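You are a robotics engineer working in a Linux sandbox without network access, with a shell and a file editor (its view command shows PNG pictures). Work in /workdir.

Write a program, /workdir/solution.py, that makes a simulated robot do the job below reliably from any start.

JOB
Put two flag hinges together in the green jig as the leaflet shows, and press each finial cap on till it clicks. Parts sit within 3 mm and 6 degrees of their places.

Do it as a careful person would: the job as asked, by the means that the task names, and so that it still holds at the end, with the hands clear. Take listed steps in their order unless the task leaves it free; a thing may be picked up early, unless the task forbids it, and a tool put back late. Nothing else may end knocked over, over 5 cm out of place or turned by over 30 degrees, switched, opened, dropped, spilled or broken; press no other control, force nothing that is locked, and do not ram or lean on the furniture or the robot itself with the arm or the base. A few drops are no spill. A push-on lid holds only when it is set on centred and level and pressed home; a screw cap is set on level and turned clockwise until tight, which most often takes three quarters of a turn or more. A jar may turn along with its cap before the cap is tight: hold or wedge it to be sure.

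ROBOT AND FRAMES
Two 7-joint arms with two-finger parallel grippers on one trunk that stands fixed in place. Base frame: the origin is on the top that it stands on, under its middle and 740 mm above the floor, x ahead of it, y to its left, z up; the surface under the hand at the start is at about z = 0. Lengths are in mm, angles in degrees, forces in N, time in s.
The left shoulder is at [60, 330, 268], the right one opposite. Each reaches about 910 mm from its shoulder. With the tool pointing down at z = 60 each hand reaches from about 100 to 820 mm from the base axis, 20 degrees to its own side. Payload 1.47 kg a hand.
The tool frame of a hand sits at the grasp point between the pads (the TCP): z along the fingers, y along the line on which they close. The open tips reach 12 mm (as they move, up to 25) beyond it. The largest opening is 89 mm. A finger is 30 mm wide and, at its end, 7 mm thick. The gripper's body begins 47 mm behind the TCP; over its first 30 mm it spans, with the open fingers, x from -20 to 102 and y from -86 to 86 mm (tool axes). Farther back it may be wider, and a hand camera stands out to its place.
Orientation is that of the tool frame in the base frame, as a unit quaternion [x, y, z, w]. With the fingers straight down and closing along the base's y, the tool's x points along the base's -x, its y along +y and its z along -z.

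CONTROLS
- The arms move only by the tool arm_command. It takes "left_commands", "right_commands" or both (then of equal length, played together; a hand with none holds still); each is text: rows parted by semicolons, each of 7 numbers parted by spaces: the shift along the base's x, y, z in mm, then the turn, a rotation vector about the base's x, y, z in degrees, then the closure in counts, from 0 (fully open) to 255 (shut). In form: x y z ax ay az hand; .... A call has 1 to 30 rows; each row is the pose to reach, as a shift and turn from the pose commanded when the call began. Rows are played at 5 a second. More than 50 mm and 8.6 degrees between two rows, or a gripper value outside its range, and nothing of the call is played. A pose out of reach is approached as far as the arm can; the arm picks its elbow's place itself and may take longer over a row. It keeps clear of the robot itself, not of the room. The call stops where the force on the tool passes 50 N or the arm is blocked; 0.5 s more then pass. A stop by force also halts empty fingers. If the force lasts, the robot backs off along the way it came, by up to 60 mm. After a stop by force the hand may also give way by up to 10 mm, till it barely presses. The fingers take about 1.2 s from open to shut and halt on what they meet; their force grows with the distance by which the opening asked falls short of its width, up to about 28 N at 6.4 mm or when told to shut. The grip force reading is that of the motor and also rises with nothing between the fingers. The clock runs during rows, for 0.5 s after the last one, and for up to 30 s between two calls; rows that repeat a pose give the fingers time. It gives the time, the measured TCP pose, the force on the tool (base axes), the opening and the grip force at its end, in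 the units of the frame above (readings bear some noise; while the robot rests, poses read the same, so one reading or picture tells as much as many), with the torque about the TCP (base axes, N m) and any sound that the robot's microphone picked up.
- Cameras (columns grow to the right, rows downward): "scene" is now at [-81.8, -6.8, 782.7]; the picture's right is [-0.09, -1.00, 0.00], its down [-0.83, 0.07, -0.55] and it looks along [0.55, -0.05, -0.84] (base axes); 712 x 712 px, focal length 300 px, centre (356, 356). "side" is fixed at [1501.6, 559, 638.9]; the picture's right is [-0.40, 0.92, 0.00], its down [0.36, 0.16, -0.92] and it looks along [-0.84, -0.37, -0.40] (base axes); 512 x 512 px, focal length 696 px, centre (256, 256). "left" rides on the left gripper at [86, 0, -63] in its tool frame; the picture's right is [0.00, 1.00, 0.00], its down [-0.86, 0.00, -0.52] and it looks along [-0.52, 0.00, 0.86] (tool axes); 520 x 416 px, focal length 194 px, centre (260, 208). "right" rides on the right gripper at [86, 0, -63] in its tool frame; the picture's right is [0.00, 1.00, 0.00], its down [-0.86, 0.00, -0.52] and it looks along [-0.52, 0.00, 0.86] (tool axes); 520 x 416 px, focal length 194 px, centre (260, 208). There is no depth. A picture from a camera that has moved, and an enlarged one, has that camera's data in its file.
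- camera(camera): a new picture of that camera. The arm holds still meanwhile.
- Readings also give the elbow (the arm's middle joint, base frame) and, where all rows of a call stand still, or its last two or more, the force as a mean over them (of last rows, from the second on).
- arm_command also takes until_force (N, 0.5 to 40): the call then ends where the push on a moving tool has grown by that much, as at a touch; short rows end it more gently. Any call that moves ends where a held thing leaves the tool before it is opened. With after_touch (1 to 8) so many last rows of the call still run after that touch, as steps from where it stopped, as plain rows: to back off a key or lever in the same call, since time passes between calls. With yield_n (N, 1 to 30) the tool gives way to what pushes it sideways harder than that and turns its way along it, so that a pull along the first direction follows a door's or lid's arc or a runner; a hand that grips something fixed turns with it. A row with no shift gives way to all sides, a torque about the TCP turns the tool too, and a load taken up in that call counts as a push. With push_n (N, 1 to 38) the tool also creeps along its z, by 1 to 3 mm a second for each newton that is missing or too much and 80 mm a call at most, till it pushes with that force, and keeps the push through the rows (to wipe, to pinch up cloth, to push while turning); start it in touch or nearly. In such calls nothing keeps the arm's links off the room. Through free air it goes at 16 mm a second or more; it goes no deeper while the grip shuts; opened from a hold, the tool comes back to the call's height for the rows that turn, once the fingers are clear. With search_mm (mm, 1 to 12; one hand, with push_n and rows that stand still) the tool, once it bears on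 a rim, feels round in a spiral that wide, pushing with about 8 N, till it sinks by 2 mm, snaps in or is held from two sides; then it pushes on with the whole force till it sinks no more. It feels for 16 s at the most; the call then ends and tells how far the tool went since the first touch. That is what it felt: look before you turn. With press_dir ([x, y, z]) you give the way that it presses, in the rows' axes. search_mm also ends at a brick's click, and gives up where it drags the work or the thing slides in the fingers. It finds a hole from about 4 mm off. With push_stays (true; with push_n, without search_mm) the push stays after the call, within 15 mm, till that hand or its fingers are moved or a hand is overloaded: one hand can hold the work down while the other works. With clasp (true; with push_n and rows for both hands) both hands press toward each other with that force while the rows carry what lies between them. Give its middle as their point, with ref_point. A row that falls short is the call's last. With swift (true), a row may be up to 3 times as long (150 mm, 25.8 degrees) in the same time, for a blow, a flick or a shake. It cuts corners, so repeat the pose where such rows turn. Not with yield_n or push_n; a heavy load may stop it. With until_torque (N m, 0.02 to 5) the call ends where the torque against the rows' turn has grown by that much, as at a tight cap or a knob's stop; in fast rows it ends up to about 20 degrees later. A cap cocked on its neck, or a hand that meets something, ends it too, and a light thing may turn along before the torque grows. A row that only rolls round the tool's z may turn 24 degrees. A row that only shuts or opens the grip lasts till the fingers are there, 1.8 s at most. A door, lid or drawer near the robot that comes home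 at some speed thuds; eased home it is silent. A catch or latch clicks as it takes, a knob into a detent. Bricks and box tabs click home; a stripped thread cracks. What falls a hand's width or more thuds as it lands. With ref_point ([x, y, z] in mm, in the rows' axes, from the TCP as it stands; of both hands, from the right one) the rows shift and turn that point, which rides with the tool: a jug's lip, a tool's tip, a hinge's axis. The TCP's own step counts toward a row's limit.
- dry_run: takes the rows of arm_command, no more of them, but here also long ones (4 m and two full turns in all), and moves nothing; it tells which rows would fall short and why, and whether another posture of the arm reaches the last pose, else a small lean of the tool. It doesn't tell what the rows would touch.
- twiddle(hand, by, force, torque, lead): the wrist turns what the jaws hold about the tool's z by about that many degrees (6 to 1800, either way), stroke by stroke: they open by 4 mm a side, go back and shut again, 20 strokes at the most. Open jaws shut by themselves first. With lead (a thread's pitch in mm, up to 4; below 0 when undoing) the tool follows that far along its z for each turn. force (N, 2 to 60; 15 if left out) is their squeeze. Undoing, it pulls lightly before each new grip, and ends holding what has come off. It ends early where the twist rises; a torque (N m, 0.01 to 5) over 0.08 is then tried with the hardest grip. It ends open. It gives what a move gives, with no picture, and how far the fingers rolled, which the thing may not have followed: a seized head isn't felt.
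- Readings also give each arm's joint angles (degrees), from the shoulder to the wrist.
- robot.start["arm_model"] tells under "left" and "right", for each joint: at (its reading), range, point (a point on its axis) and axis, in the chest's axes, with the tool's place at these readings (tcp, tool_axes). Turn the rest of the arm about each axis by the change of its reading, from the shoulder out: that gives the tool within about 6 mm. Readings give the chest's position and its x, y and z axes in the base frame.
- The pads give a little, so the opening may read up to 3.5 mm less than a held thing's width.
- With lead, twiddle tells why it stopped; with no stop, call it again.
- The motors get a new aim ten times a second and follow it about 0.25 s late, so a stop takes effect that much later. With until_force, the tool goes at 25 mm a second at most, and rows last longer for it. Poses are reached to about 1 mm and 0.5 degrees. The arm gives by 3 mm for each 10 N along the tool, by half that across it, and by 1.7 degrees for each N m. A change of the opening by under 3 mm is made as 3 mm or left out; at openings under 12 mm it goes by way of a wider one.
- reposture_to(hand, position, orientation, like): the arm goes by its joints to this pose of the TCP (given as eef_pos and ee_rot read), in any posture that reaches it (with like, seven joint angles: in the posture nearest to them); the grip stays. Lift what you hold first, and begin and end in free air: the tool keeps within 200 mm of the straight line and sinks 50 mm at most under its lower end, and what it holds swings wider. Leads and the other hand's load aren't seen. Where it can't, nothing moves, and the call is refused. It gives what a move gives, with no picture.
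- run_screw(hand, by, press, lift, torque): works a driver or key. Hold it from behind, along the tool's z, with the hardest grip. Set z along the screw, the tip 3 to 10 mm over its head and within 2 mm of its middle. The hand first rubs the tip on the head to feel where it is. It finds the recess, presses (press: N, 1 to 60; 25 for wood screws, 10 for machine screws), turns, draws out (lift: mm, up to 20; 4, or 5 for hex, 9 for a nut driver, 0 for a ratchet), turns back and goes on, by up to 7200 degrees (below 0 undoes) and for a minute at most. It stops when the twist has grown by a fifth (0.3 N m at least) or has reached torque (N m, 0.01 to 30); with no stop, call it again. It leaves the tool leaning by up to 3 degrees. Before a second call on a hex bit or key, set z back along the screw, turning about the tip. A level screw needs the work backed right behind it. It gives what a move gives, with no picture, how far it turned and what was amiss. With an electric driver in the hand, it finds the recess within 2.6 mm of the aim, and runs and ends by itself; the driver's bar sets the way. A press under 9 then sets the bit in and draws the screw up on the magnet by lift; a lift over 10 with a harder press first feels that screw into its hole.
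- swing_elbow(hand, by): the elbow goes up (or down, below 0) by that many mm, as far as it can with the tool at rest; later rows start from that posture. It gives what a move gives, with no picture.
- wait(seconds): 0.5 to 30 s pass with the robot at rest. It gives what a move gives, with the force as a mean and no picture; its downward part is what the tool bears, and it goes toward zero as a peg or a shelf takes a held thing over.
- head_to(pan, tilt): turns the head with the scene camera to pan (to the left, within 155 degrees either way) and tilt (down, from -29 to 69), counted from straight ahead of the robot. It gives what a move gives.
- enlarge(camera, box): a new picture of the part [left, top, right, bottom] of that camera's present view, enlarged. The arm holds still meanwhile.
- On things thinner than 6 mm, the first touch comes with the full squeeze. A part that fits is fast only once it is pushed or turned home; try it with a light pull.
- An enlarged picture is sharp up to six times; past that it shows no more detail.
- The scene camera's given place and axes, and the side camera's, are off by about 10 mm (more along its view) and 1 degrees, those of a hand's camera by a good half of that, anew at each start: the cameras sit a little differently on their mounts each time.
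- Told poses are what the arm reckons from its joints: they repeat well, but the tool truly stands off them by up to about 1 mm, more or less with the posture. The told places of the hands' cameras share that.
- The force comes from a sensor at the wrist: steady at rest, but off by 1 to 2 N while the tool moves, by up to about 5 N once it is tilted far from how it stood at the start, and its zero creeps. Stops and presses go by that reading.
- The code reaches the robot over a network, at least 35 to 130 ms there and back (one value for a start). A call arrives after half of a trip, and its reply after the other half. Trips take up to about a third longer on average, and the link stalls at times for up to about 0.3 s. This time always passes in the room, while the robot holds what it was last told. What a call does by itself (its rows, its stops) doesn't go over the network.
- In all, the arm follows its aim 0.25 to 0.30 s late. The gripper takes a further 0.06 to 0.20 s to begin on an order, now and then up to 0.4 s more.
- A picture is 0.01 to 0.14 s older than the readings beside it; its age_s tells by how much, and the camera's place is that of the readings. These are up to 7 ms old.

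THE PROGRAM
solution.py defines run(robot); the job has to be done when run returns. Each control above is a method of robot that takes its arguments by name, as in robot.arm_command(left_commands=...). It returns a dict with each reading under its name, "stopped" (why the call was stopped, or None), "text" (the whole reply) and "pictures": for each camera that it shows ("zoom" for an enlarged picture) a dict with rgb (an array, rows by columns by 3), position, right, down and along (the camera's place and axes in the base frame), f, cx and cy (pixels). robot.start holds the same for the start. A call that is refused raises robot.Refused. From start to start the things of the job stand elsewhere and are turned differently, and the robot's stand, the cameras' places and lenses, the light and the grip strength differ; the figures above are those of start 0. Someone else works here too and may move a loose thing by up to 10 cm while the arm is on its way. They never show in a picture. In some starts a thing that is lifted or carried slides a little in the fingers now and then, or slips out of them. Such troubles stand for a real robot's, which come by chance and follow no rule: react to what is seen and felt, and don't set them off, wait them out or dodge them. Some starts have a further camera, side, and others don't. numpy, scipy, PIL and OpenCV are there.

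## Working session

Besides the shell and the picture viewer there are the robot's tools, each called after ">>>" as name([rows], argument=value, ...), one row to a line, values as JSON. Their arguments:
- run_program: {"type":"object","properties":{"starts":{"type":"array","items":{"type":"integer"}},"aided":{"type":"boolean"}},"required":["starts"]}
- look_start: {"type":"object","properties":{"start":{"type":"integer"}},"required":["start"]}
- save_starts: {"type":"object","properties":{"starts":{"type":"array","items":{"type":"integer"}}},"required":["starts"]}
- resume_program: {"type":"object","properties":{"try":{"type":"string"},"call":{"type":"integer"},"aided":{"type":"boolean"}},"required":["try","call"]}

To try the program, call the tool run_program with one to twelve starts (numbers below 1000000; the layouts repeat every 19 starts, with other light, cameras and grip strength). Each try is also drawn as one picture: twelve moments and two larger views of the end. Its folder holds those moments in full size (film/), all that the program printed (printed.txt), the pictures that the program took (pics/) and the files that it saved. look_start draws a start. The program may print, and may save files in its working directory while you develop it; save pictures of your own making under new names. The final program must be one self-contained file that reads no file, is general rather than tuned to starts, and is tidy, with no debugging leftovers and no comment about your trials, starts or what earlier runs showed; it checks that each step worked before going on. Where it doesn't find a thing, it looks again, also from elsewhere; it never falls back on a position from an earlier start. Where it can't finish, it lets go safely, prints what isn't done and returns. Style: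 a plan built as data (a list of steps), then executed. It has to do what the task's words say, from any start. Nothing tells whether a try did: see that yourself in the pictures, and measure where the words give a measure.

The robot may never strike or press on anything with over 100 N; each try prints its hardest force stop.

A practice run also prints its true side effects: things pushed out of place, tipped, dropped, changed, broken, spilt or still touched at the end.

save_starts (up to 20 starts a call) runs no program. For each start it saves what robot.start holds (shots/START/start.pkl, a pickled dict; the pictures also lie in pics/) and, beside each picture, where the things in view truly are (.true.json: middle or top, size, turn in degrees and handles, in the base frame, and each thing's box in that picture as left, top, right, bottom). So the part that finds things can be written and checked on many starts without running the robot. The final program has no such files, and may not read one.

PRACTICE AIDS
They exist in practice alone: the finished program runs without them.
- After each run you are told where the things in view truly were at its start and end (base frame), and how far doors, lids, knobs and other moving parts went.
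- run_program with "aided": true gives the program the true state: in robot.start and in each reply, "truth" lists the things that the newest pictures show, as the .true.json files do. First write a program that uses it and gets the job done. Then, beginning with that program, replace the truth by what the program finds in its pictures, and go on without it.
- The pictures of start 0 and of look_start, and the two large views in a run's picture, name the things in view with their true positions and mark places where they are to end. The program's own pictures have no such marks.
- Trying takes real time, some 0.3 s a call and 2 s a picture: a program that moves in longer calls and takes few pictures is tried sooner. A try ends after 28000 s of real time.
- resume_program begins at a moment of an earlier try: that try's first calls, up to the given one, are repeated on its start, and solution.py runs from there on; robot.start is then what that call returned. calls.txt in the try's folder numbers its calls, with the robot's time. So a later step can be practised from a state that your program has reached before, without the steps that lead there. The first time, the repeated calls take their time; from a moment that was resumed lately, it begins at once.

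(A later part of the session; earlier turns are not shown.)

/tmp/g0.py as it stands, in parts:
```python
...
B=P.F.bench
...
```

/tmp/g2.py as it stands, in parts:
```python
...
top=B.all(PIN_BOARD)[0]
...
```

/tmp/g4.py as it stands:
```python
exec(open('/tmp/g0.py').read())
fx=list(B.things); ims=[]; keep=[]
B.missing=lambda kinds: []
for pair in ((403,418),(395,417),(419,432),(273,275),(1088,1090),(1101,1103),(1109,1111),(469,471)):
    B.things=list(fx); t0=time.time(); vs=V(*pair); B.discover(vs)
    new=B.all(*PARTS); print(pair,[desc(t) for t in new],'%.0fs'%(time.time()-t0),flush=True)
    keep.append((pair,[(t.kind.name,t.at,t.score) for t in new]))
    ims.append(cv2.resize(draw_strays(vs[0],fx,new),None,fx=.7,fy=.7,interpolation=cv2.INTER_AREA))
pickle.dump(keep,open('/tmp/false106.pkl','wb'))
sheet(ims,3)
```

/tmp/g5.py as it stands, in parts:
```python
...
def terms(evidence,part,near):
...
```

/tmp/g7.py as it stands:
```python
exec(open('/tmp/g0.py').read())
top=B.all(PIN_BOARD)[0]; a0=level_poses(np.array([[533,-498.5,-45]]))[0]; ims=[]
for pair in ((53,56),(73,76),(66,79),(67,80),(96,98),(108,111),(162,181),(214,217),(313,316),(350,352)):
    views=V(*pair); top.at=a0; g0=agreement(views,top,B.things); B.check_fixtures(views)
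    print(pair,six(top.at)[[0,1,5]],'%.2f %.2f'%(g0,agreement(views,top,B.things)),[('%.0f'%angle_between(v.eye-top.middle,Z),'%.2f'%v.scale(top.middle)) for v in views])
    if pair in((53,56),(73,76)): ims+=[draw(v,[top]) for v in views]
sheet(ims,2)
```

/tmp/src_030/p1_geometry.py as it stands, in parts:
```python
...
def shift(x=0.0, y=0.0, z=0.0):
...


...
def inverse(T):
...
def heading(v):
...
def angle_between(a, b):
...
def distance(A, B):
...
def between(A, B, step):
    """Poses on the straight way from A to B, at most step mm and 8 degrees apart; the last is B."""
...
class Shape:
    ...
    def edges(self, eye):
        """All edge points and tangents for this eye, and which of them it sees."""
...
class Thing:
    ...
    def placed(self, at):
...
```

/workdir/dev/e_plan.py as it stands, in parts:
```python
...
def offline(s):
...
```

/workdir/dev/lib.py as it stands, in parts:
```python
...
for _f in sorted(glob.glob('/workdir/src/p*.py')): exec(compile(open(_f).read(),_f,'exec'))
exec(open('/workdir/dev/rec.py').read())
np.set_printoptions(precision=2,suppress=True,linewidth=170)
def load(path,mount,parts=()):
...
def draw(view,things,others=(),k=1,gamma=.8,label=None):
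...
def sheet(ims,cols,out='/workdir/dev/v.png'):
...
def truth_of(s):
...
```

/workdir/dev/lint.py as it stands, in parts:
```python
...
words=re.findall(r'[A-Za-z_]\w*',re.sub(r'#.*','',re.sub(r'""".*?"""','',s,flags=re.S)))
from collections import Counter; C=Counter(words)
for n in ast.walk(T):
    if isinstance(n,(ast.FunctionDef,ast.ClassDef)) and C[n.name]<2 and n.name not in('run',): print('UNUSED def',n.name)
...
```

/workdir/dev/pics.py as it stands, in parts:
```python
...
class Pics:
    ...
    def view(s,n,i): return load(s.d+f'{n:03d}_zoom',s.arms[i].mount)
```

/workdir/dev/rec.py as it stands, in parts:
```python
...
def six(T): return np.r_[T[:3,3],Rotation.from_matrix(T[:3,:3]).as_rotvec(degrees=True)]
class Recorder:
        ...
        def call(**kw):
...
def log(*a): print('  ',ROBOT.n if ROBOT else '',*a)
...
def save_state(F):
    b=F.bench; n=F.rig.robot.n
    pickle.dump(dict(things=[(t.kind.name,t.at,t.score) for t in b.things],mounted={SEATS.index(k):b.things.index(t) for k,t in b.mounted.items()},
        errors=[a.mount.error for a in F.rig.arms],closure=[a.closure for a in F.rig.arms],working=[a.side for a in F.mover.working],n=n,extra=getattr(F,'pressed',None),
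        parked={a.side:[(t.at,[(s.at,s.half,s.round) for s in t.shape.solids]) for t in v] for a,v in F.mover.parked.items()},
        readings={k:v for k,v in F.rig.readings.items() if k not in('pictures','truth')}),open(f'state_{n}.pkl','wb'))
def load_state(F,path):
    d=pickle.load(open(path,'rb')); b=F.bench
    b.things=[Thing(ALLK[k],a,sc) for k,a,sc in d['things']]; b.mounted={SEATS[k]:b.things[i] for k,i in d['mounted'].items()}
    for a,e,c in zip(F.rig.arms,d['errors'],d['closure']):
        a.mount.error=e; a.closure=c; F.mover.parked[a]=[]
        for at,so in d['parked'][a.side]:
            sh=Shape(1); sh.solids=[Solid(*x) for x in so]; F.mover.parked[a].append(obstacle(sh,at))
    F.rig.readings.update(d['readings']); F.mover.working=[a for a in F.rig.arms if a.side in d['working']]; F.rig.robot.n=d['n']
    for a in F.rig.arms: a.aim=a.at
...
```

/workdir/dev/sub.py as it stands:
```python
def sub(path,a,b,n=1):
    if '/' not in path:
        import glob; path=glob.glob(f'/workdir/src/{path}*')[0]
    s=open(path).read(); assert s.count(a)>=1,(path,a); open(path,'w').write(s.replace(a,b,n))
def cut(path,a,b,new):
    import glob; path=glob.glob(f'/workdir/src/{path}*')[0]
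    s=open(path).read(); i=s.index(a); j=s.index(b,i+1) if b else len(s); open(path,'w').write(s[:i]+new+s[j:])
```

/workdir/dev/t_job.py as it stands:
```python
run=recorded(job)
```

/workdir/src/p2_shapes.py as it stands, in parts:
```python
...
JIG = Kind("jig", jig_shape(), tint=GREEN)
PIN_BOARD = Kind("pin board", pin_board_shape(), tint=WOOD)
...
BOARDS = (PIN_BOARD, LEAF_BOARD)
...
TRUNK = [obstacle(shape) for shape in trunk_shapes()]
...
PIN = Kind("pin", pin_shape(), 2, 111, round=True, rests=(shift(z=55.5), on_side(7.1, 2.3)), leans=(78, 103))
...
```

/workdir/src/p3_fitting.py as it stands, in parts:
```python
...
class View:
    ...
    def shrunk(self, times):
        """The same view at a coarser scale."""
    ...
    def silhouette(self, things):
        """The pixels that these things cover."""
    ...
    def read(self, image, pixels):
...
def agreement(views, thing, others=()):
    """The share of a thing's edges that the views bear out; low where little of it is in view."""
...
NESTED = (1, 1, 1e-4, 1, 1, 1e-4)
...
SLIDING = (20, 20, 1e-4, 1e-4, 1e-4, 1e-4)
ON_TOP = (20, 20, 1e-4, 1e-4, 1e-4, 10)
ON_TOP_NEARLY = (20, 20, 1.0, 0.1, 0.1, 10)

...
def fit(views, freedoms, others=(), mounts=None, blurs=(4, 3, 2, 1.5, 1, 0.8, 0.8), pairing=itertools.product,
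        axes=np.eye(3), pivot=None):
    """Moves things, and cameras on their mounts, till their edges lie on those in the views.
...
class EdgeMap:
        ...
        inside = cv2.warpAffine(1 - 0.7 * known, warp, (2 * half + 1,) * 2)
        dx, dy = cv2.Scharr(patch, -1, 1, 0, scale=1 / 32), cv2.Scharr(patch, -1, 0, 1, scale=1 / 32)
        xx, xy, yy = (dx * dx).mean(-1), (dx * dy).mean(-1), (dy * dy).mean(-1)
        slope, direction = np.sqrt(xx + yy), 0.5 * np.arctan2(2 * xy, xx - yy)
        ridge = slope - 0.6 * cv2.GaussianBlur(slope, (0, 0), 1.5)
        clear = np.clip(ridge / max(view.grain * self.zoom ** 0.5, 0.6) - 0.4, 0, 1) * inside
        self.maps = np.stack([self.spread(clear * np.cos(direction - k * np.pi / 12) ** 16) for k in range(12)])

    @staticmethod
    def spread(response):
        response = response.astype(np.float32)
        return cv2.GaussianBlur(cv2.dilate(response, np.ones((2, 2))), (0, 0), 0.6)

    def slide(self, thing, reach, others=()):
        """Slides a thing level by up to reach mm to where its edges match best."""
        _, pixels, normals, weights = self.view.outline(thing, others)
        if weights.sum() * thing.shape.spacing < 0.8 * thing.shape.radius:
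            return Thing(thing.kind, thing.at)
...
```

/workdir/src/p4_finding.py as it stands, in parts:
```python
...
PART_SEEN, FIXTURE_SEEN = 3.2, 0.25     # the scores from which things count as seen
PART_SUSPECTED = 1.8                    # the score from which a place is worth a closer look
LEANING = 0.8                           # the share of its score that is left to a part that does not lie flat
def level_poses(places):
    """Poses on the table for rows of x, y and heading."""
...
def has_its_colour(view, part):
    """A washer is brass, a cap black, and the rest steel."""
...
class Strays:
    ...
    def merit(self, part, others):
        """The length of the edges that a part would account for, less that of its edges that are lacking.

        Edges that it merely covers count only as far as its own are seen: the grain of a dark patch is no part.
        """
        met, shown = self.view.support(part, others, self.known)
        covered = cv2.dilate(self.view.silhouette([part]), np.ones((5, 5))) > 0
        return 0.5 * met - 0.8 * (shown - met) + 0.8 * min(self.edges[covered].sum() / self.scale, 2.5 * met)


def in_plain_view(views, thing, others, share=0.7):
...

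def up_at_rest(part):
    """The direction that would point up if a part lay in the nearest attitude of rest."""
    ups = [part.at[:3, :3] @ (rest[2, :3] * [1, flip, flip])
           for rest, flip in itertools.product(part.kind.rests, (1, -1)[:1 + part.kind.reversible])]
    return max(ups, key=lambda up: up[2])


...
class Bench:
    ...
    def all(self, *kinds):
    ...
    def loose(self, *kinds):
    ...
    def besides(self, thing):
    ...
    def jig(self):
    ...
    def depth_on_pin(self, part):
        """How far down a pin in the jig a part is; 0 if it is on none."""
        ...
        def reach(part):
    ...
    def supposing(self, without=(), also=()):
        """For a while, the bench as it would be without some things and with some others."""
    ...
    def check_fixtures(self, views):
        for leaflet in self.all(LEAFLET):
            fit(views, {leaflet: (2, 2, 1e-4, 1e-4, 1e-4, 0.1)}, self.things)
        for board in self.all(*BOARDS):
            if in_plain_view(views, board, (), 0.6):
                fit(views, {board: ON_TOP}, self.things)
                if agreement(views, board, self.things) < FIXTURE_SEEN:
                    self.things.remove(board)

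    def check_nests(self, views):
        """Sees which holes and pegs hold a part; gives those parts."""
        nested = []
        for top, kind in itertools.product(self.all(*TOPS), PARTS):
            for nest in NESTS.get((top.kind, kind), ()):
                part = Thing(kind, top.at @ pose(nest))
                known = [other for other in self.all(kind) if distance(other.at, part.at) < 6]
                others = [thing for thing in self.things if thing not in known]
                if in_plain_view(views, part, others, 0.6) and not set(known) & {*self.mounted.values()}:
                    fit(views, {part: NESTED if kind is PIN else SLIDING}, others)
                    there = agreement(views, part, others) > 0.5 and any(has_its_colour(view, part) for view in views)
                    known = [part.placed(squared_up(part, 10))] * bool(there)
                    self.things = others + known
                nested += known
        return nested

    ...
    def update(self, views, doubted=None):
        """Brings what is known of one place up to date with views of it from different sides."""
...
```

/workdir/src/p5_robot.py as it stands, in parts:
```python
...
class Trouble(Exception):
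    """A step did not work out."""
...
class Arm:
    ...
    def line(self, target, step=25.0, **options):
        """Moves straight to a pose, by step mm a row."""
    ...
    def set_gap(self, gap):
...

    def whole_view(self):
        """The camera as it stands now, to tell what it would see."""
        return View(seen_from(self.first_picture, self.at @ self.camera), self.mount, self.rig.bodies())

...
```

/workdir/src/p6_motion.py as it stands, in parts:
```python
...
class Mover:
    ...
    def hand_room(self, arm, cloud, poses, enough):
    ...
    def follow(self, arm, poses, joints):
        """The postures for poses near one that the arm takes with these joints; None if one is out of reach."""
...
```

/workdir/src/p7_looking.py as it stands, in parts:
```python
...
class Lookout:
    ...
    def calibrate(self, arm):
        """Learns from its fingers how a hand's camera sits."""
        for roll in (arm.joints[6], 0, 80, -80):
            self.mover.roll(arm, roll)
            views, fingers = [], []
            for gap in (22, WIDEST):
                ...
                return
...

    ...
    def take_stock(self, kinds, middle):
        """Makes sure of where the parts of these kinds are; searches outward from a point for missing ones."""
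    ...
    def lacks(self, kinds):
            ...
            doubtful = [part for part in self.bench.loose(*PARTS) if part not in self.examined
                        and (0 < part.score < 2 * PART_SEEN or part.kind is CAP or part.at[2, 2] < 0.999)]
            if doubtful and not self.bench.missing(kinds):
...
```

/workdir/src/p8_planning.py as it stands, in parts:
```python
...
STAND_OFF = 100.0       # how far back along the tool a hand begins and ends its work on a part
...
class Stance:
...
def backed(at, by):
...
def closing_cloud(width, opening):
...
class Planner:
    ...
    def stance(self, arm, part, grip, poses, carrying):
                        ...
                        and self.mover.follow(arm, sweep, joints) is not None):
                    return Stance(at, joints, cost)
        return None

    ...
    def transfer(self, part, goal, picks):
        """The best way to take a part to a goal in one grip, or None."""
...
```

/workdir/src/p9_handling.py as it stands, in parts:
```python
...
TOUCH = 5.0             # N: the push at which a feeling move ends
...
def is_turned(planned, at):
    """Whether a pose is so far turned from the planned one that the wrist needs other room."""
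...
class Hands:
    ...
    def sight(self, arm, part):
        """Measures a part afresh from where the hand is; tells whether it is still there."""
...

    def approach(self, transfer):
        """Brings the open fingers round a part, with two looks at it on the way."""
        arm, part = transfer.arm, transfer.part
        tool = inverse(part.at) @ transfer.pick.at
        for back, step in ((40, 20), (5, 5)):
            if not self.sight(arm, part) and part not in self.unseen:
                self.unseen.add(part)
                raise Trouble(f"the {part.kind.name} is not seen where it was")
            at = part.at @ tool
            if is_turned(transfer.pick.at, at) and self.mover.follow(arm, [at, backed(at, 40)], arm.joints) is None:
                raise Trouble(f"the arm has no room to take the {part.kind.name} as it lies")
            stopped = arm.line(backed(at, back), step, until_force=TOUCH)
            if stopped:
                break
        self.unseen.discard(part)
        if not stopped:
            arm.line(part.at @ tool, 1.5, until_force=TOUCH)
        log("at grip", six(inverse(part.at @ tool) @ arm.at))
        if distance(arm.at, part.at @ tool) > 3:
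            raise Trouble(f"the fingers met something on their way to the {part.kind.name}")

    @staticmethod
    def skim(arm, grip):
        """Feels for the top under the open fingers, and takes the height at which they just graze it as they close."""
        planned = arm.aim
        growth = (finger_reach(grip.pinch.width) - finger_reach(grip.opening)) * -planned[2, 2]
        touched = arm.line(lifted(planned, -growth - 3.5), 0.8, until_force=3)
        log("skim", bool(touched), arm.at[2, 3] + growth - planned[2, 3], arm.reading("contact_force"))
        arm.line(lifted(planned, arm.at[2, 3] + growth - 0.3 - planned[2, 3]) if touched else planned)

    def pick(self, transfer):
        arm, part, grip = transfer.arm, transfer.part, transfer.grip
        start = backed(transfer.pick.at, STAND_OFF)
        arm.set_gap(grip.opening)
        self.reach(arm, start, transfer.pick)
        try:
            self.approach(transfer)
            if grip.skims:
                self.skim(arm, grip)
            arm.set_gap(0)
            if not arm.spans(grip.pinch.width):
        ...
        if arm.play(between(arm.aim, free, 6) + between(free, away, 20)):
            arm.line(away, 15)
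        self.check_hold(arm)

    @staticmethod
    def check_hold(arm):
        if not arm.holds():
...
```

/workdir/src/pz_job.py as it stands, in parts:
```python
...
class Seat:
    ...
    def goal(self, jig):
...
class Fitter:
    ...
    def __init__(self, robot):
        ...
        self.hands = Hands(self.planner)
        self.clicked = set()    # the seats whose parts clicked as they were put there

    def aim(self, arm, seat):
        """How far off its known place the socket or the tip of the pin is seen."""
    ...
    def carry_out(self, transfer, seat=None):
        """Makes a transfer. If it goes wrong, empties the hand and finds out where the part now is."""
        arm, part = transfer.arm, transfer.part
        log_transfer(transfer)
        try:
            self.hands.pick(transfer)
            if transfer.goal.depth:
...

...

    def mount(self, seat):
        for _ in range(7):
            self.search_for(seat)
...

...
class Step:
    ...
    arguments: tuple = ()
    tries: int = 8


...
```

```bash
cd /workdir; export OMP_NUM_THREADS=1; python3 - <<'E'
import sys; sys.path.insert(0,'dev')
from sub import *
sub('p4','''def up_at_rest(part):''','''def is_seen_from_above(views, thing):
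    """Slanting sights show a thing too far from where it is."""
    return all(angle_between(view.eye - thing.middle, Z) < 55 for view in views)


def up_at_rest(part):''')
sub('p4','''        for board in self.all(*BOARDS):
            if in_plain_view(views, board, (), 0.6):
                fit(views, {board: ON_TOP}, self.things)
                if agreement(views, board, self.things) < FIXTURE_SEEN:
                    self.things.remove(board)
''','''        for board in self.all(*BOARDS):
            if is_seen_from_above(views, board) and in_plain_view(views, board, (), 0.15):
                whole, seen = in_plain_view(views, board, (), 0.6), board.placed(board.at)
                others = self.besides(board)
                fit(views, {seen: ON_TOP if whole else ON_TOP_BARELY}, others, blurs=(6, 4, 3, 2, 1.5, 1, 0.8))
                if agreement(views, seen, others) > FIXTURE_SEEN:
                    board.at = seen.at
                elif whole:
                    self.things.remove(board)
''')
sub('p4','''                if in_plain_view(views, part, others, 0.6) and not set(known) & {*self.mounted.values()}:
                    fit(views, {part: NESTED if kind is PIN else SLIDING}, others)
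                    there = agreement(views, part, others) > 0.5 and any(has_its_colour(view, part) for view in views)
''','''                in_view = is_seen_from_above(views, part) and in_plain_view(views, part, others, 0.6)
                if in_view and not set(known) & {*self.mounted.values()}:
                    fit(views, {part: NESTED if kind is PIN else SLIDING}, others)
                    there = (agreement(views, part, others) > (0.5 if top.kind is JIG else 0.37)
                             and any(has_its_colour(view, part) for view in views))
''')
sub('p3','ON_TOP_NEARLY =','ON_TOP_BARELY = (2, 2, 1e-4, 1e-4, 1e-4, 1)\nON_TOP_NEARLY =')
sub('p7','''        """Learns from its fingers how a hand's camera sits."""
''','''        """Learns from its fingers how a hand's camera sits."""
        arm.note_camera()
''')
sub('p5','''    def whole_view(self):''','''    def note_camera(self):
        """Notes where the camera is said to ride on the hand; picture and readings agree only while it rests."""
        self.rig.call("wait", seconds=1)
        self.camera = inverse(self.at) @ self.view().told

    def whole_view(self):''')
sub('p8','''                    return Stance(at, joints, cost)
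''','''                    passage = self.mover.hand_room(arm, cloud, between(backed(at, 3), backed(at, 12), 1.5), 3).min()
                    return Stance(at, joints, cost + 2 * (3 - passage))
''')
cut('p9','    def approach(self, transfer):','    @staticmethod\n    def skim','''    def approach(self, transfer):
        """Brings the open fingers round a part, with two looks at it on the way; gives the grip that they reach."""
        arm, part, grip = transfer.arm, transfer.part, transfer.grip
        tool = inverse(part.at) @ transfer.pick.at
        for back, step in ((40, 20), (5, 5)):
            if not self.sight(arm, part) and part not in self.unseen:
                self.unseen.add(part)
                raise Trouble(f"the {part.kind.name} is not seen where it was")
            at = part.at @ tool
            if is_turned(transfer.pick.at, at) and self.mover.follow(arm, [at, backed(at, 40)], arm.joints) is None:
                raise Trouble(f"the arm has no room to take the {part.kind.name} as it lies")
            stopped = arm.line(backed(at, back), step, until_force=TOUCH)
            if stopped:
                break
        self.unseen.discard(part)
        if not stopped:
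            arm.line(at, 1.5, until_force=TOUCH)
        log("at grip", six(inverse(at) @ arm.at))
        return grip if distance(arm.at, at) <= 3 else replace(grip, at=grip.at @ self.edge_past(transfer, at))

    def edge_past(self, transfer, at):
        """Feels past what the fingers have met short of a pose, on its roomier side; gives the shift that it took."""
        arm, grip, short = transfer.arm, transfer.grip, distance(transfer.arm.at, at)
        cloud, way = closing_cloud(grip.pinch.width, grip.opening), between(shift(z=-short - 2), shift(z=-2), 1.5)

        def room(side):
            return self.mover.hand_room(arm, cloud, transfer.pick.at @ shift(3 * side) @ np.array(way), 5).mean()

        with self.bench.supposing(without=[transfer.part]):
            side = max((0, -1, 1), key=room) if short < 40 else 0
        for step in (shift(1.6 * side), shift(3.2 * side)) if side else ():
            before = backed(at @ step, distance(arm.at, at) + 5)
            arm.line(before, 4)
            arm.line(at @ step, 1.5, until_force=TOUCH)
            log("EDGED", six(step)[0], six(inverse(at @ step) @ arm.at))
            if distance(arm.at, at @ step) <= 3:
                return step
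        raise Trouble(f"the fingers met something on their way to the {transfer.part.kind.name}")

''')
sub('p9','''        arm, part, grip = transfer.arm, transfer.part, transfer.grip
        start = backed(transfer.pick.at, STAND_OFF)
        arm.set_gap(grip.opening)
''','''        arm, part = transfer.arm, transfer.part
        start = backed(transfer.pick.at, STAND_OFF)
        arm.set_gap(transfer.grip.opening)
''')
sub('p9','            self.approach(transfer)\n','            grip = self.approach(transfer)\n')
sub('p9','''            arm.line(away, 15)
        self.check_hold(arm)
''','''            arm.line(away, 15)
        self.check_hold(arm)
        if grip is not transfer.grip and transfer.goal.depth:
            raise Trouble(f"the {part.kind.name} is not held as its seat needs it")
''')
sub('pz','''        self.clicked = set()    # the seats whose parts clicked as they were put there
''','''        self.clicked = set()    # the seats whose parts clicked as they were put there
        self.tries = Counter()  # how often each seat has been tried for
''')
sub('pz','''    def mount(self, seat):
''','''    def look_afresh(self, kind):
        """Forgets the loose parts of a kind that were not made out beyond doubt, and searches for them again."""
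        for part in self.bench.loose(kind):
            if part.score < PART_SURE and not self.bench.depth_on_pin(part):
                self.bench.things.remove(part)
        self.lookout.take_stock([kind], self.bench.jig.middle)

    def mount(self, seat):
        self.tries[seat] += 1
        if self.tries[seat] % 5 == 0 and seat not in self.bench.mounted:
            self.look_afresh(seat.kind)
''')
sub('pz','tries: int = 8','tries: int = 12')
sub('p4','''PART_SUSPECTED = 1.8 ''','''PART_SURE = 6.4                         # the score from which a part needs no second look
PART_SUSPECTED = 1.8 ''')
sub('p7','0 < part.score < 2 * PART_SEEN','0 < part.score < PART_SURE')
E
cat src/p0_head.py; grep -n "^def between" -A12 src/p1*; grep -n "^def shift" -A3 src/p1*; grep -n "^def distance" -A3 src/p1*; cat dev/build.sh
```

```text
"""Puts two flag hinges together in the green jig."""

import itertools
import re
from collections.abc import Callable
from contextlib import contextmanager, suppress
from dataclasses import dataclass, replace
from functools import cached_property, lru_cache

import cv2
import numpy as np
from scipy.spatial.transform import Rotation
67:def between(A, B, step):
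68-    """Poses on the straight way from A to B, at most step mm and 8 degrees apart; the last is B."""
69-    spin = rotation_vector(A, B)
70-    count = max(1, int(np.ceil(max(distance(A, B) / step, np.linalg.norm(spin) / 8))))
71-    return [pose(A[:3, 3] + (B[:3, 3] - A[:3, 3]) * part, cv2.Rodrigues(np.radians(spin * part))[0] @ A[:3, :3])
72-            for part in np.arange(1, count + 1) / count]
73-
74-
75-@dataclass
76-class Solid:
77-    """A box, or a tube about its z axis: what blocks sight and motion."""
78-    at: np.ndarray
79-    half: np.ndarray
26:def shift(x=0.0, y=0.0, z=0.0):
27-    return pose((x, y, z))
28-
29-
63:def distance(A, B):
64-    return float(np.linalg.norm(A[:3, 3] - B[:3, 3]))
65-
66-
#!/bin/sh
# build.sh            -> final file;  build.sh dev/t_x.py -> with recorder and that main
cd /workdir
if [ -z "$1" ]; then cat src/p*.py | grep -vE '^ *log(_[a-z]+)?\(' > solution.py; else cat src/p*.py dev/rec.py "$@" > solution.py; fi
python3 -m py_compile solution.py && rm -rf __pycache__ && wc -l solution.py
```

```bash
cd /workdir; export OMP_NUM_THREADS=1; python3 - <<'E'
import sys; sys.path.insert(0,'dev')
from sub import *
sub('p0','from collections.abc','from collections import Counter\nfrom collections.abc')
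sub('/workdir/dev/rec.py',"errors=[a.mount.error for a in F.rig.arms],","errors=[a.mount.error for a in F.rig.arms],cameras=[a.camera for a in F.rig.arms],")
sub('/workdir/dev/rec.py',"    F.rig.readings.update(d['readings']);","    for a,c in zip(F.rig.arms,d.get('cameras',())): a.camera=c\n    F.rig.readings.update(d['readings']);")
E
sed -n 22,45p src/p5_robot.py; time timeout 400 python3 /tmp/g4.py | tail -n +5; cat > /tmp/g12.py <<'E'
exec(open('/workdir/dev/pics.py').read())
__name__='x'
exec(open('/workdir/dev/e_plan.py').read().split('\n',1)[1])
J=offline(10).bench.jig
P=Pics('036_start105',(*J.at[:2,3],heading(J.at[:,0]))); B=P.F.bench
b=Thing(PIN_BOARD,level_poses(np.array([[174,33,-69.6]]))[0]); B.things=[P.J,b]
for pair in ((547,549),(558,560),(570,572),(581,583),(593,595),(605,607),(625,627)):
    vs=[P.view(n,0) for n in pair]
    for v in vs: v.robot_parts=list(TRUNK)
    B.check_fixtures(vs); print(pair,six(b.at),'%.2f'%agreement(vs,b),[in_plain_view(vs,b,(),k) for k in (.15,.6)],b in B.things)
E
python3 /tmp/g12.py
```

```text
class Chain:
    """The kinematics of one arm, for many postures at a time."""

    def __init__(self, start, side):
        model, origin, axes = start["arm_model"][side], start["chest position"], np.array(start["chest axes"])
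        self.zero = np.array(model["at"], float)
        self.points = np.array(model["point"]) @ axes + origin
        self.axes = unit(np.array(model["axis"]) @ axes)
        self.crosses = [np.cross(np.eye(3), axis) for axis in self.axes]
        tool_axes = np.array(model["tool_axes"]) @ axes
        self.tool = frame(np.array(model["tcp"]) @ axes + origin, tool_axes[2], tool_axes[0])
        self.shoulder = self.points[1]
        low, high = np.array(model["range"], float).T
        self.low, self.high = low + [10, 10, 10, 43, 10, 10, 14], high - [10, 10, 10, 14, 10, 25, 14]

    def forward(self, joints):
        """The tool's poses, and a point on each joint's axis and its direction."""
        angles = np.radians(joints - self.zero)[:, :, None, None]
        turned, moved = np.tile(np.eye(3), (len(joints), 1, 1)), np.zeros((len(joints), 3))
        points, axes = [], []
        for j, cross in enumerate(self.crosses):
            points.append(turned @ self.points[j] + moved)
            axes.append(turned @ self.axes[j])
            turned = turned @ (np.eye(3) + np.sin(angles[:, j]) * cross + (1 - np.cos(angles[:, j])) * (cross @ cross))
(403, 418) ['leaf [ 969.1 -690.9    5.8] tilt 90 s3.6'] 19s
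(395, 417) [] 15s
(419, 432) [] 14s
(273, 275) ['cap [12.5 43.1 15. ] tilt 54 s3.2'] 9s
(1088, 1090) [] 13s
(1101, 1103) ['cap [1036.1 -688.3   14.9] tilt 54 s4.0'] 17s
(1109, 1111) [] 14s
(469, 471) [] 11s
left 0.891538384685881
right 0.8964700662482601
right [276.41 299.78  -1.35  -0.2    0.05  89.54] 0.76 [-1.89 -1.48 -4.05 -0.18 -0.65  0.01]
left [273.61 299.73  -0.14  -0.13   0.21  90.05] 0.84 [ 5.07  6.99  2.42  0.39 -0.16 -0.06]
(547, 549) [174.   33.    0.    0.    0.  -69.6] 0.10 [True, False] True
(558, 560) [174.   33.    0.    0.    0.  -69.6] 0.08 [True, False] True
(570, 572) [174.   33.    0.    0.    0.  -69.6] 0.11 [True, False] True
(581, 583) [174.   33.    0.    0.    0.  -69.6] 0.12 [True, False] True
(593, 595) [175.34  35.62  -0.    -0.     0.   -67.6 ] 0.45 [True, False] True
(605, 607) [175.78  36.19   0.    -0.     0.   -67.52] 0.44 [True, True] True
(625, 627) [175.9   36.19   0.    -0.    -0.   -67.59] 0.47 [True, False] True
real	1m54.120s
user	1m53.888s
sys	0m0.188s
```

```bash
cd /workdir; export OMP_NUM_THREADS=1; cat >> /tmp/g12.py <<'E'
print([(t['centre'],t['yaw']) for t in truth_of(105) if 'pin board' in t['name']])
vs=[P.view(n,0) for n in (547,549)]
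for v in vs: v.robot_parts=list(TRUNK)
for p in ((174,33,-69.6),(172,30,-69),(178,36,-69),(170,36,-69.6),(178,30,-69.6)):
  for bl in ((6, 4, 3, 2, 1.5, 1, 0.8),(10,8,6, 4, 3, 2, 1.5, 1, 0.8)):
    b.at=level_poses(np.array([p],float))[0]
    fit(vs,{b:ON_TOP_BARELY},blurs=bl); print(p,six(b.at)[[0,1,5]],['%.2f'%agreement([v],b) for v in vs],'%.2f'%agreement([v.shrunk(2) for v in vs],b))
sheet([draw(v,[b]) for v in vs],2)
E
python3 /tmp/g12.py | tail -n 11
```

```text
[([173.0, 34.0, 17.0], -69.0)]
(174, 33, -69.6) [174.85  32.57 -68.31] ['0.09', '0.13'] 0.15
(174, 33, -69.6) [176.41  38.93 -67.39] ['0.17', '0.06'] 0.18
(172, 30, -69) [172.69  30.9  -68.36] ['0.08', '0.18'] 0.15
(172, 30, -69) [173.84  33.85 -66.77] ['0.07', '0.11'] 0.11
(178, 36, -69) [178.48  38.84 -69.15] ['0.32', '0.09'] 0.31
(178, 36, -69) [179.9   42.74 -70.3 ] ['0.40', '0.10'] 0.39
(170, 36, -69.6) [170.15  39.2  -68.97] ['0.28', '0.10'] 0.21
(170, 36, -69.6) [171.47  39.5  -68.54] ['0.22', '0.13'] 0.22
(178, 30, -69.6) [180.73  29.87 -69.06] ['0.18', '0.26'] 0.33
(178, 30, -69.6) [180.5   34.26 -69.35] ['0.30', '0.12'] 0.31
```

View /workdir/dev/v.png

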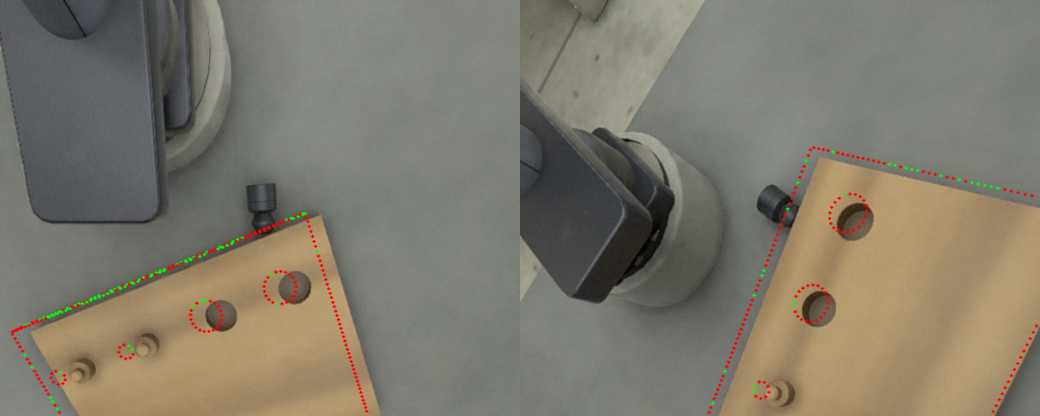

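```bash
cd /workdir; export OMP_NUM_THREADS=1; sed -i 's/P.view(n,0)/P.view(n,int(n<590))/' /tmp/g12.py; python3 /tmp/g12.py | tail -n 18
```

```text
(547, 549) [174.01  34.19  -0.     0.    -0.   -69.46] 0.84 [True, False] True
(558, 560) [172.86  34.69  -0.     0.    -0.   -69.07] 0.79 [True, False] True
(570, 572) [172.06  34.74  -0.     0.    -0.   -68.9 ] 0.85 [True, False] True
(581, 583) [169.78  36.74  -0.     0.    -0.   -68.98] 0.31 [True, False] True
(593, 595) [174.35  37.72  -0.     0.    -0.   -67.44] 0.39 [True, False] True
(605, 607) [175.74  36.23  -0.     0.    -0.   -67.54] 0.44 [True, False] True
(625, 627) [175.89  36.19  -0.     0.    -0.   -67.6 ] 0.47 [True, False] True
[([173.0, 34.0, 17.0], -69.0)]
(174, 33, -69.6) [174.01  34.19 -69.46] ['0.78', '0.94'] 0.94
(174, 33, -69.6) [174.01  34.19 -69.46] ['0.78', '0.94'] 0.94
(172, 30, -69) [174.    34.19 -69.47] ['0.78', '0.94'] 0.94
(172, 30, -69) [174.01  34.19 -69.46] ['0.78', '0.94'] 0.94
(178, 36, -69) [175.54  35.05 -68.65] ['0.35', '0.43'] 0.62
(178, 36, -69) [174.02  34.2  -69.46] ['0.78', '0.94'] 0.94
(170, 36, -69.6) [174.    34.19 -69.47] ['0.78', '0.94'] 0.94
(170, 36, -69.6) [174.01  34.19 -69.46] ['0.78', '0.94'] 0.94
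(178, 30, -69.6) [174.01  34.19 -69.46] ['0.78', '0.94'] 0.94
(178, 30, -69.6) [174.01  34.19 -69.46] ['0.78', '0.94'] 0.94
```

```bash
cd /workdir; export OMP_NUM_THREADS=1; python3 - <<'E'
import sys; sys.path.insert(0,'dev')
from sub import *
sub('p4','''others, blurs=(6, 4, 3, 2, 1.5, 1, 0.8))
                if agreement(views, seen, others) > FIXTURE_SEEN:''','''others, blurs=(8, 7, 6, 4, 3, 2, 1.5, 1, 0.8))
                if agreement(views, seen, others) > (FIXTURE_SEEN if whole else 0.4):''')
sub('p4','''        covered = cv2.dilate(self.view.silhouette([part]), np.ones((5, 5))) > 0
        return 0.5 * met - 0.8 * (shown - met) + 0.8 * min(self.edges[covered].sum() / self.scale, 2.5 * met)''','''        covered = self.edges[cv2.dilate(self.view.silhouette([part]), np.ones((5, 5))) > 0].sum() / self.scale
        return 0.5 * met - 0.8 * (shown - met) + 0.8 * min(covered, 2.5 * met, 6.5 * met - covered)''')
E
python3 - <<'E'
import pickle,numpy as np
np.set_printoptions(precision=2,suppress=True,linewidth=200)
R=pickle.load(open('/tmp/terms.pkl','rb'))
def old(T): m,s,c=T.T; return np.mean(.5*m-.8*(s-m)+.8*c)
def new(T): m,s,c=T.T; return np.mean(.5*m-.8*(s-m)+.8*np.min([c,2.5*m,6.5*m-c],0))
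print(sorted((round(new(r[4])*r[3]/old(r[4]),1),round(r[3],1),r[2][-4:],r[1][-2:]) for r in R if r[0] and r[3]>3.2)[:10].__repr__().replace('np.float64',''))
E
python3 /tmp/g7.py | tail -n 10; time timeout 400 python3 /tmp/g4.py | tail -n +5
```

```text
[((2.9), (3.9), 'ring', '69'), ((3.5), (3.5), 'ring', '69'), ((3.7), (3.7), 'leaf', '75'), ((3.8), (3.8), 'leaf', '74'), ((3.9), (3.9), 'cap', '81'), ((4.1), (4.1), 'ring', '69'), ((4.1), (5.2), 'cap', '79'), ((4.2), (5.4), 'leaf', '81'), ((4.3), (4.3), 'leaf', '75'), ((4.3), (5.5), 'cap', '81')]
(53, 56) [ 532.26 -497.53  -44.61] 0.40 0.65 [('0', '1.30'), ('34', '1.29')]
(73, 76) [ 533.  -498.5  -45. ] 0.09 0.10 [('58', '0.75'), ('67', '0.65')]
(66, 79) [ 531.4  -496.17  -44.22] 0.27 0.39 [('31', '1.12'), ('8', '1.25')]
(67, 80) [ 530.84 -496.33  -44.45] 0.26 0.47 [('31', '1.26'), ('8', '1.25')]
(96, 98) [ 531.19 -502.85  -44.93] 0.16 0.87 [('51', '0.82'), ('51', '0.82')]
(108, 111) [ 531.41 -497.78  -44.44] 0.36 0.59 [('16', '1.07'), ('38', '1.04')]
(162, 181) [ 533.66 -498.32  -44.8 ] 0.59 0.69 [('28', '1.34'), ('16', '1.34')]
(214, 217) [ 533.88 -500.05  -44.84] 0.39 0.70 [('16', '1.10'), ('43', '1.03')]
(313, 316) [ 530.81 -497.78  -44.32] 0.36 0.43 [('8', '1.26'), ('40', '1.15')]
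(350, 352) [ 530.01 -499.66  -45.06] 0.24 0.51 [('17', '1.04'), ('27', '1.19')]
(403, 418) ['leaf [ 969.1 -690.9    5.8] tilt 90 s3.6'] 19s
(395, 417) [] 15s
(419, 432) [] 14s
(273, 275) ['cap [12.5 43.1 15. ] tilt 54 s3.2'] 8s
(1088, 1090) [] 12s
(1101, 1103) ['cap [1036.1 -688.3   14.9] tilt 54 s4.0'] 16s
(1109, 1111) [] 13s
(469, 471) [] 11s
real	1m50.161s
user	1m50.136s
sys	0m0.077s
```

```bash
cd /workdir; python3 - <<'E'
import sys; sys.path.insert(0,'dev')
from sub import *
sub('p4','min(covered, 2.5 * met, 6.5 * met - covered)','min(covered, 2.5 * met)')
E
sh dev/build.sh; python3 dev/lint.py; sh dev/build.sh dev/t_job.py; cat dev/s.sh dev/o.sh
```

```text
2744 solution.py
UNUSED def __str__
2851 solution.py
#!/bin/sh
# s.sh RUN : what went amiss
for d in /workdir/runs/$1*; do echo "## $(basename $d) $(grep -c ' transfer ' $d/out.txt) transfers; $(tail -1 $d/out.txt)"; grep -E "Trying|SLID|SEARCHED|RESULT|PROBE|LINE|Error|File " $d/out.txt | sed 's/  */ /g; s/\[ /[/g; s/Trying to //; s/ in its place//' | cut -c1-150 | uniq -c | sed 's/^ *1 //' | head -${2:-14}; grep -oE "^[0-9]+ .*(heard: [a-z ,]*|leant[a-z ]*|left the tool|slid[a-z ]*)" $d/cmds.txt | sed -E 's/^([0-9]+) .*(heard: [a-z ,]*|leant[a-z ]*|left the tool|slid[a-z ]*)/\1 \2/' | tr '\n' ';'; echo; done
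#!/bin/sh
# o.sh RUN [grep -v pattern]
cat /workdir/runs/$1*/out.txt | grep -vE "${2:-at grip}" | sed 's/  */ /g; s/\[ /[/g; s/-\?0\. /0 /g' | cut -c1-180
```

>>> run_program(starts=[105,106,37], aided=true)

```text
start 105: the program ran to its end; ended at 952 s after 462 calls; force stops 0; side effects: none; picture: runs/039_start105/film.png
truly, at the start (base frame, mm): headed hinge pin middle [115.0, 89.0, 60.0], turned -69.0 degrees; flag leaf middle [370.0, 557.0, 20.0], turned 94.0 degrees; flag leaf middle [280.0, 731.0, 20.0], turned 109.0 degrees; red thrust ring middle [363.0, 201.0, 4.0], turned -30.0 degrees; brass washer middle [151.0, -7.0, 28.0], turned -69.0 degrees; headed hinge pin middle [133.0, 42.0, 60.0], turned -69.0 degrees; flag leaf middle [37.0, 516.0, 20.0], turned -45.0 degrees; flag leaf middle [381.0, 316.0, 20.0], turned -145.0 degrees; red thrust ring middle [230.0, 260.0, 4.0], turned -30.0 degrees; brass washer middle [168.0, -51.0, 28.0], turned -69.0 degrees; black finial cap middle [393.0, -48.0, 9.0], turned -100.0 degrees; black finial cap middle [69.0, 68.0, 9.0], turned -77.0 degrees; flag hinge pair leaflet middle [554.0, 298.0, 133.0], turned -96.0 degrees; wooden pin board middle [173.0, 34.0, 17.0], turned -69.0 degrees; wooden leaf board middle [148.0, 531.0, 13.0], turned -108.0 degrees
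truly, at the end (base frame, mm): headed hinge pin middle [275.0, 368.0, 64.0], turned -141.0 degrees; flag leaf middle [275.0, 392.0, 38.0], turned 90.0 degrees; flag leaf middle [275.0, 345.0, 86.0], turned -90.0 degrees; red thrust ring middle [276.0, 368.0, 62.0], turned 21.0 degrees; brass washer middle [276.0, 369.0, 108.0], turned 66.0 degrees; headed hinge pin middle [275.0, 233.0, 64.0], turned -26.0 degrees; flag leaf middle [275.0, 256.0, 86.0], turned 90.0 degrees; flag leaf middle [275.0, 209.0, 38.0], turned -90.0 degrees; red thrust ring middle [275.0, 233.0, 62.0], turned -53.0 degrees; brass washer middle [275.0, 232.0, 108.0], turned -168.0 degrees; black finial cap middle [275.0, 368.0, 125.0], turned 32.0 degrees; black finial cap middle [275.0, 233.0, 125.0], turned -96.0 degrees

start 106: the program ran to its end; ended at 1334 s after 524 calls; force stops 0; side effects: none; picture: runs/039_start106/film.png
truly, at the start (base frame, mm): headed hinge pin middle [458.0, -472.0, 60.0], turned -45.0 degrees; flag leaf middle [166.0, -197.0, 31.0], turned 35.0 degrees; flag leaf middle [61.0, -168.0, 20.0], turned -42.0 degrees; red thrust ring middle [276.0, -373.0, 4.0], turned 107.0 degrees; brass washer middle [530.0, -544.0, 28.0], turned -45.0 degrees; headed hinge pin middle [494.0, -508.0, 60.0], turned -45.0 degrees; flag leaf middle [301.0, -167.0, 6.0], turned -139.0 degrees; flag leaf middle [140.0, 37.0, 20.0], turned -13.0 degrees; red thrust ring middle [584.0, -385.0, 4.0], turned -154.0 degrees; brass washer middle [564.0, -578.0, 28.0], turned -45.0 degrees; black finial cap middle [479.0, -590.0, 9.0], turned -72.0 degrees; black finial cap middle [467.0, -558.0, 9.0], turned -132.0 degrees; wooden pin board middle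 [534.0, -499.0, 17.0], turned -45.0 degrees; wooden leaf board middle [184.0, -84.0, 13.0], turned -57.0 degrees; flag hinge pair leaflet middle [566.0, -170.0, 133.0], turned -46.0 degrees
truly, at the end (base frame, mm): headed hinge pin middle [288.0, -253.0, 64.0], turned 35.0 degrees; flag leaf middle [271.0, -236.0, 38.0], turned 135.0 degrees; flag leaf middle [305.0, -269.0, 86.0], turned -45.0 degrees; red thrust ring middle [288.0, -253.0, 62.0], turned 143.0 degrees; brass washer middle [288.0, -253.0, 108.0], turned 59.0 degrees; headed hinge pin middle [384.0, -349.0, 64.0], turned -24.0 degrees; flag leaf middle [368.0, -332.0, 86.0], turned 135.0 degrees; flag leaf middle [401.0, -365.0, 38.0], turned -45.0 degrees; red thrust ring middle [385.0, -348.0, 62.0], turned -124.0 degrees; brass washer middle [384.0, -349.0, 108.0], turned 75.0 degrees; black finial cap middle [288.0, -253.0, 125.0], turned 51.0 degrees; black finial cap middle [384.0, -349.0, 125.0], turned 134.0 degrees

start 37: the program ran to its end; ended at 838 s after 365 calls; force stops 0; side effects: wj hinge upper0 is still touched; picture: runs/039_start37/film.png
truly, at the start (base frame, mm): headed hinge pin middle [239.0, 42.0, 60.0], turned -91.0 degrees; flag leaf middle [183.0, 325.0, 20.0], turned 87.0 degrees; flag leaf middle [128.0, 588.0, 20.0], turned 99.0 degrees; red thrust ring middle [323.0, 293.0, 4.0], turned 119.0 degrees; brass washer middle [238.0, -60.0, 28.0], turned -91.0 degrees; headed hinge pin middle [239.0, -8.0, 60.0], turned -91.0 degrees; flag leaf middle [278.0, 662.0, 20.0], turned -19.0 degrees; flag leaf middle [306.0, 421.0, 32.0], turned 92.0 degrees; red thrust ring middle [268.0, -70.0, 20.0], turned 42.0 degrees; brass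 washer middle [237.0, -108.0, 28.0], turned -91.0 degrees; black finial cap middle [323.0, 214.0, 9.0], turned 162.0 degrees; black finial cap middle [103.0, 93.0, 9.0], turned 90.0 degrees; flag hinge pair leaflet middle [507.0, 201.0, 133.0], turned -96.0 degrees; wooden pin board middle [273.0, -30.0, 17.0], turned -91.0 degrees; wooden leaf board middle [272.0, 515.0, 13.0], turned -103.0 degrees
truly, at the end (base frame, mm): headed hinge pin middle [225.0, 318.0, 64.0], turned -136.0 degrees; flag leaf middle [226.0, 159.0, 38.0], turned -90.0 degrees; flag leaf middle [-61.0, 206.0, 117.0], turned -44.0 degrees; red thrust ring middle [225.0, 183.0, 62.0], turned 105.0 degrees; brass washer middle [238.0, -60.0, 28.0], turned -91.0 degrees; headed hinge pin middle [226.0, 182.0, 64.0], turned -115.0 degrees; flag leaf middle [225.0, 294.0, 86.0], turned -90.0 degrees; flag leaf middle [225.0, 341.0, 38.0], turned 90.0 degrees; red thrust ring middle [225.0, 318.0, 62.0], turned 48.0 degrees; brass washer middle [237.0, -108.0, 28.0], turned -91.0 degrees; black finial cap middle [323.0, 214.0, 9.0], turned 162.0 degrees; black finial cap middle [103.0, 93.0, 9.0], turned 90.0 degrees; wooden pin board middle [273.0, -30.0, 17.0], turned -91.0 degrees
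```

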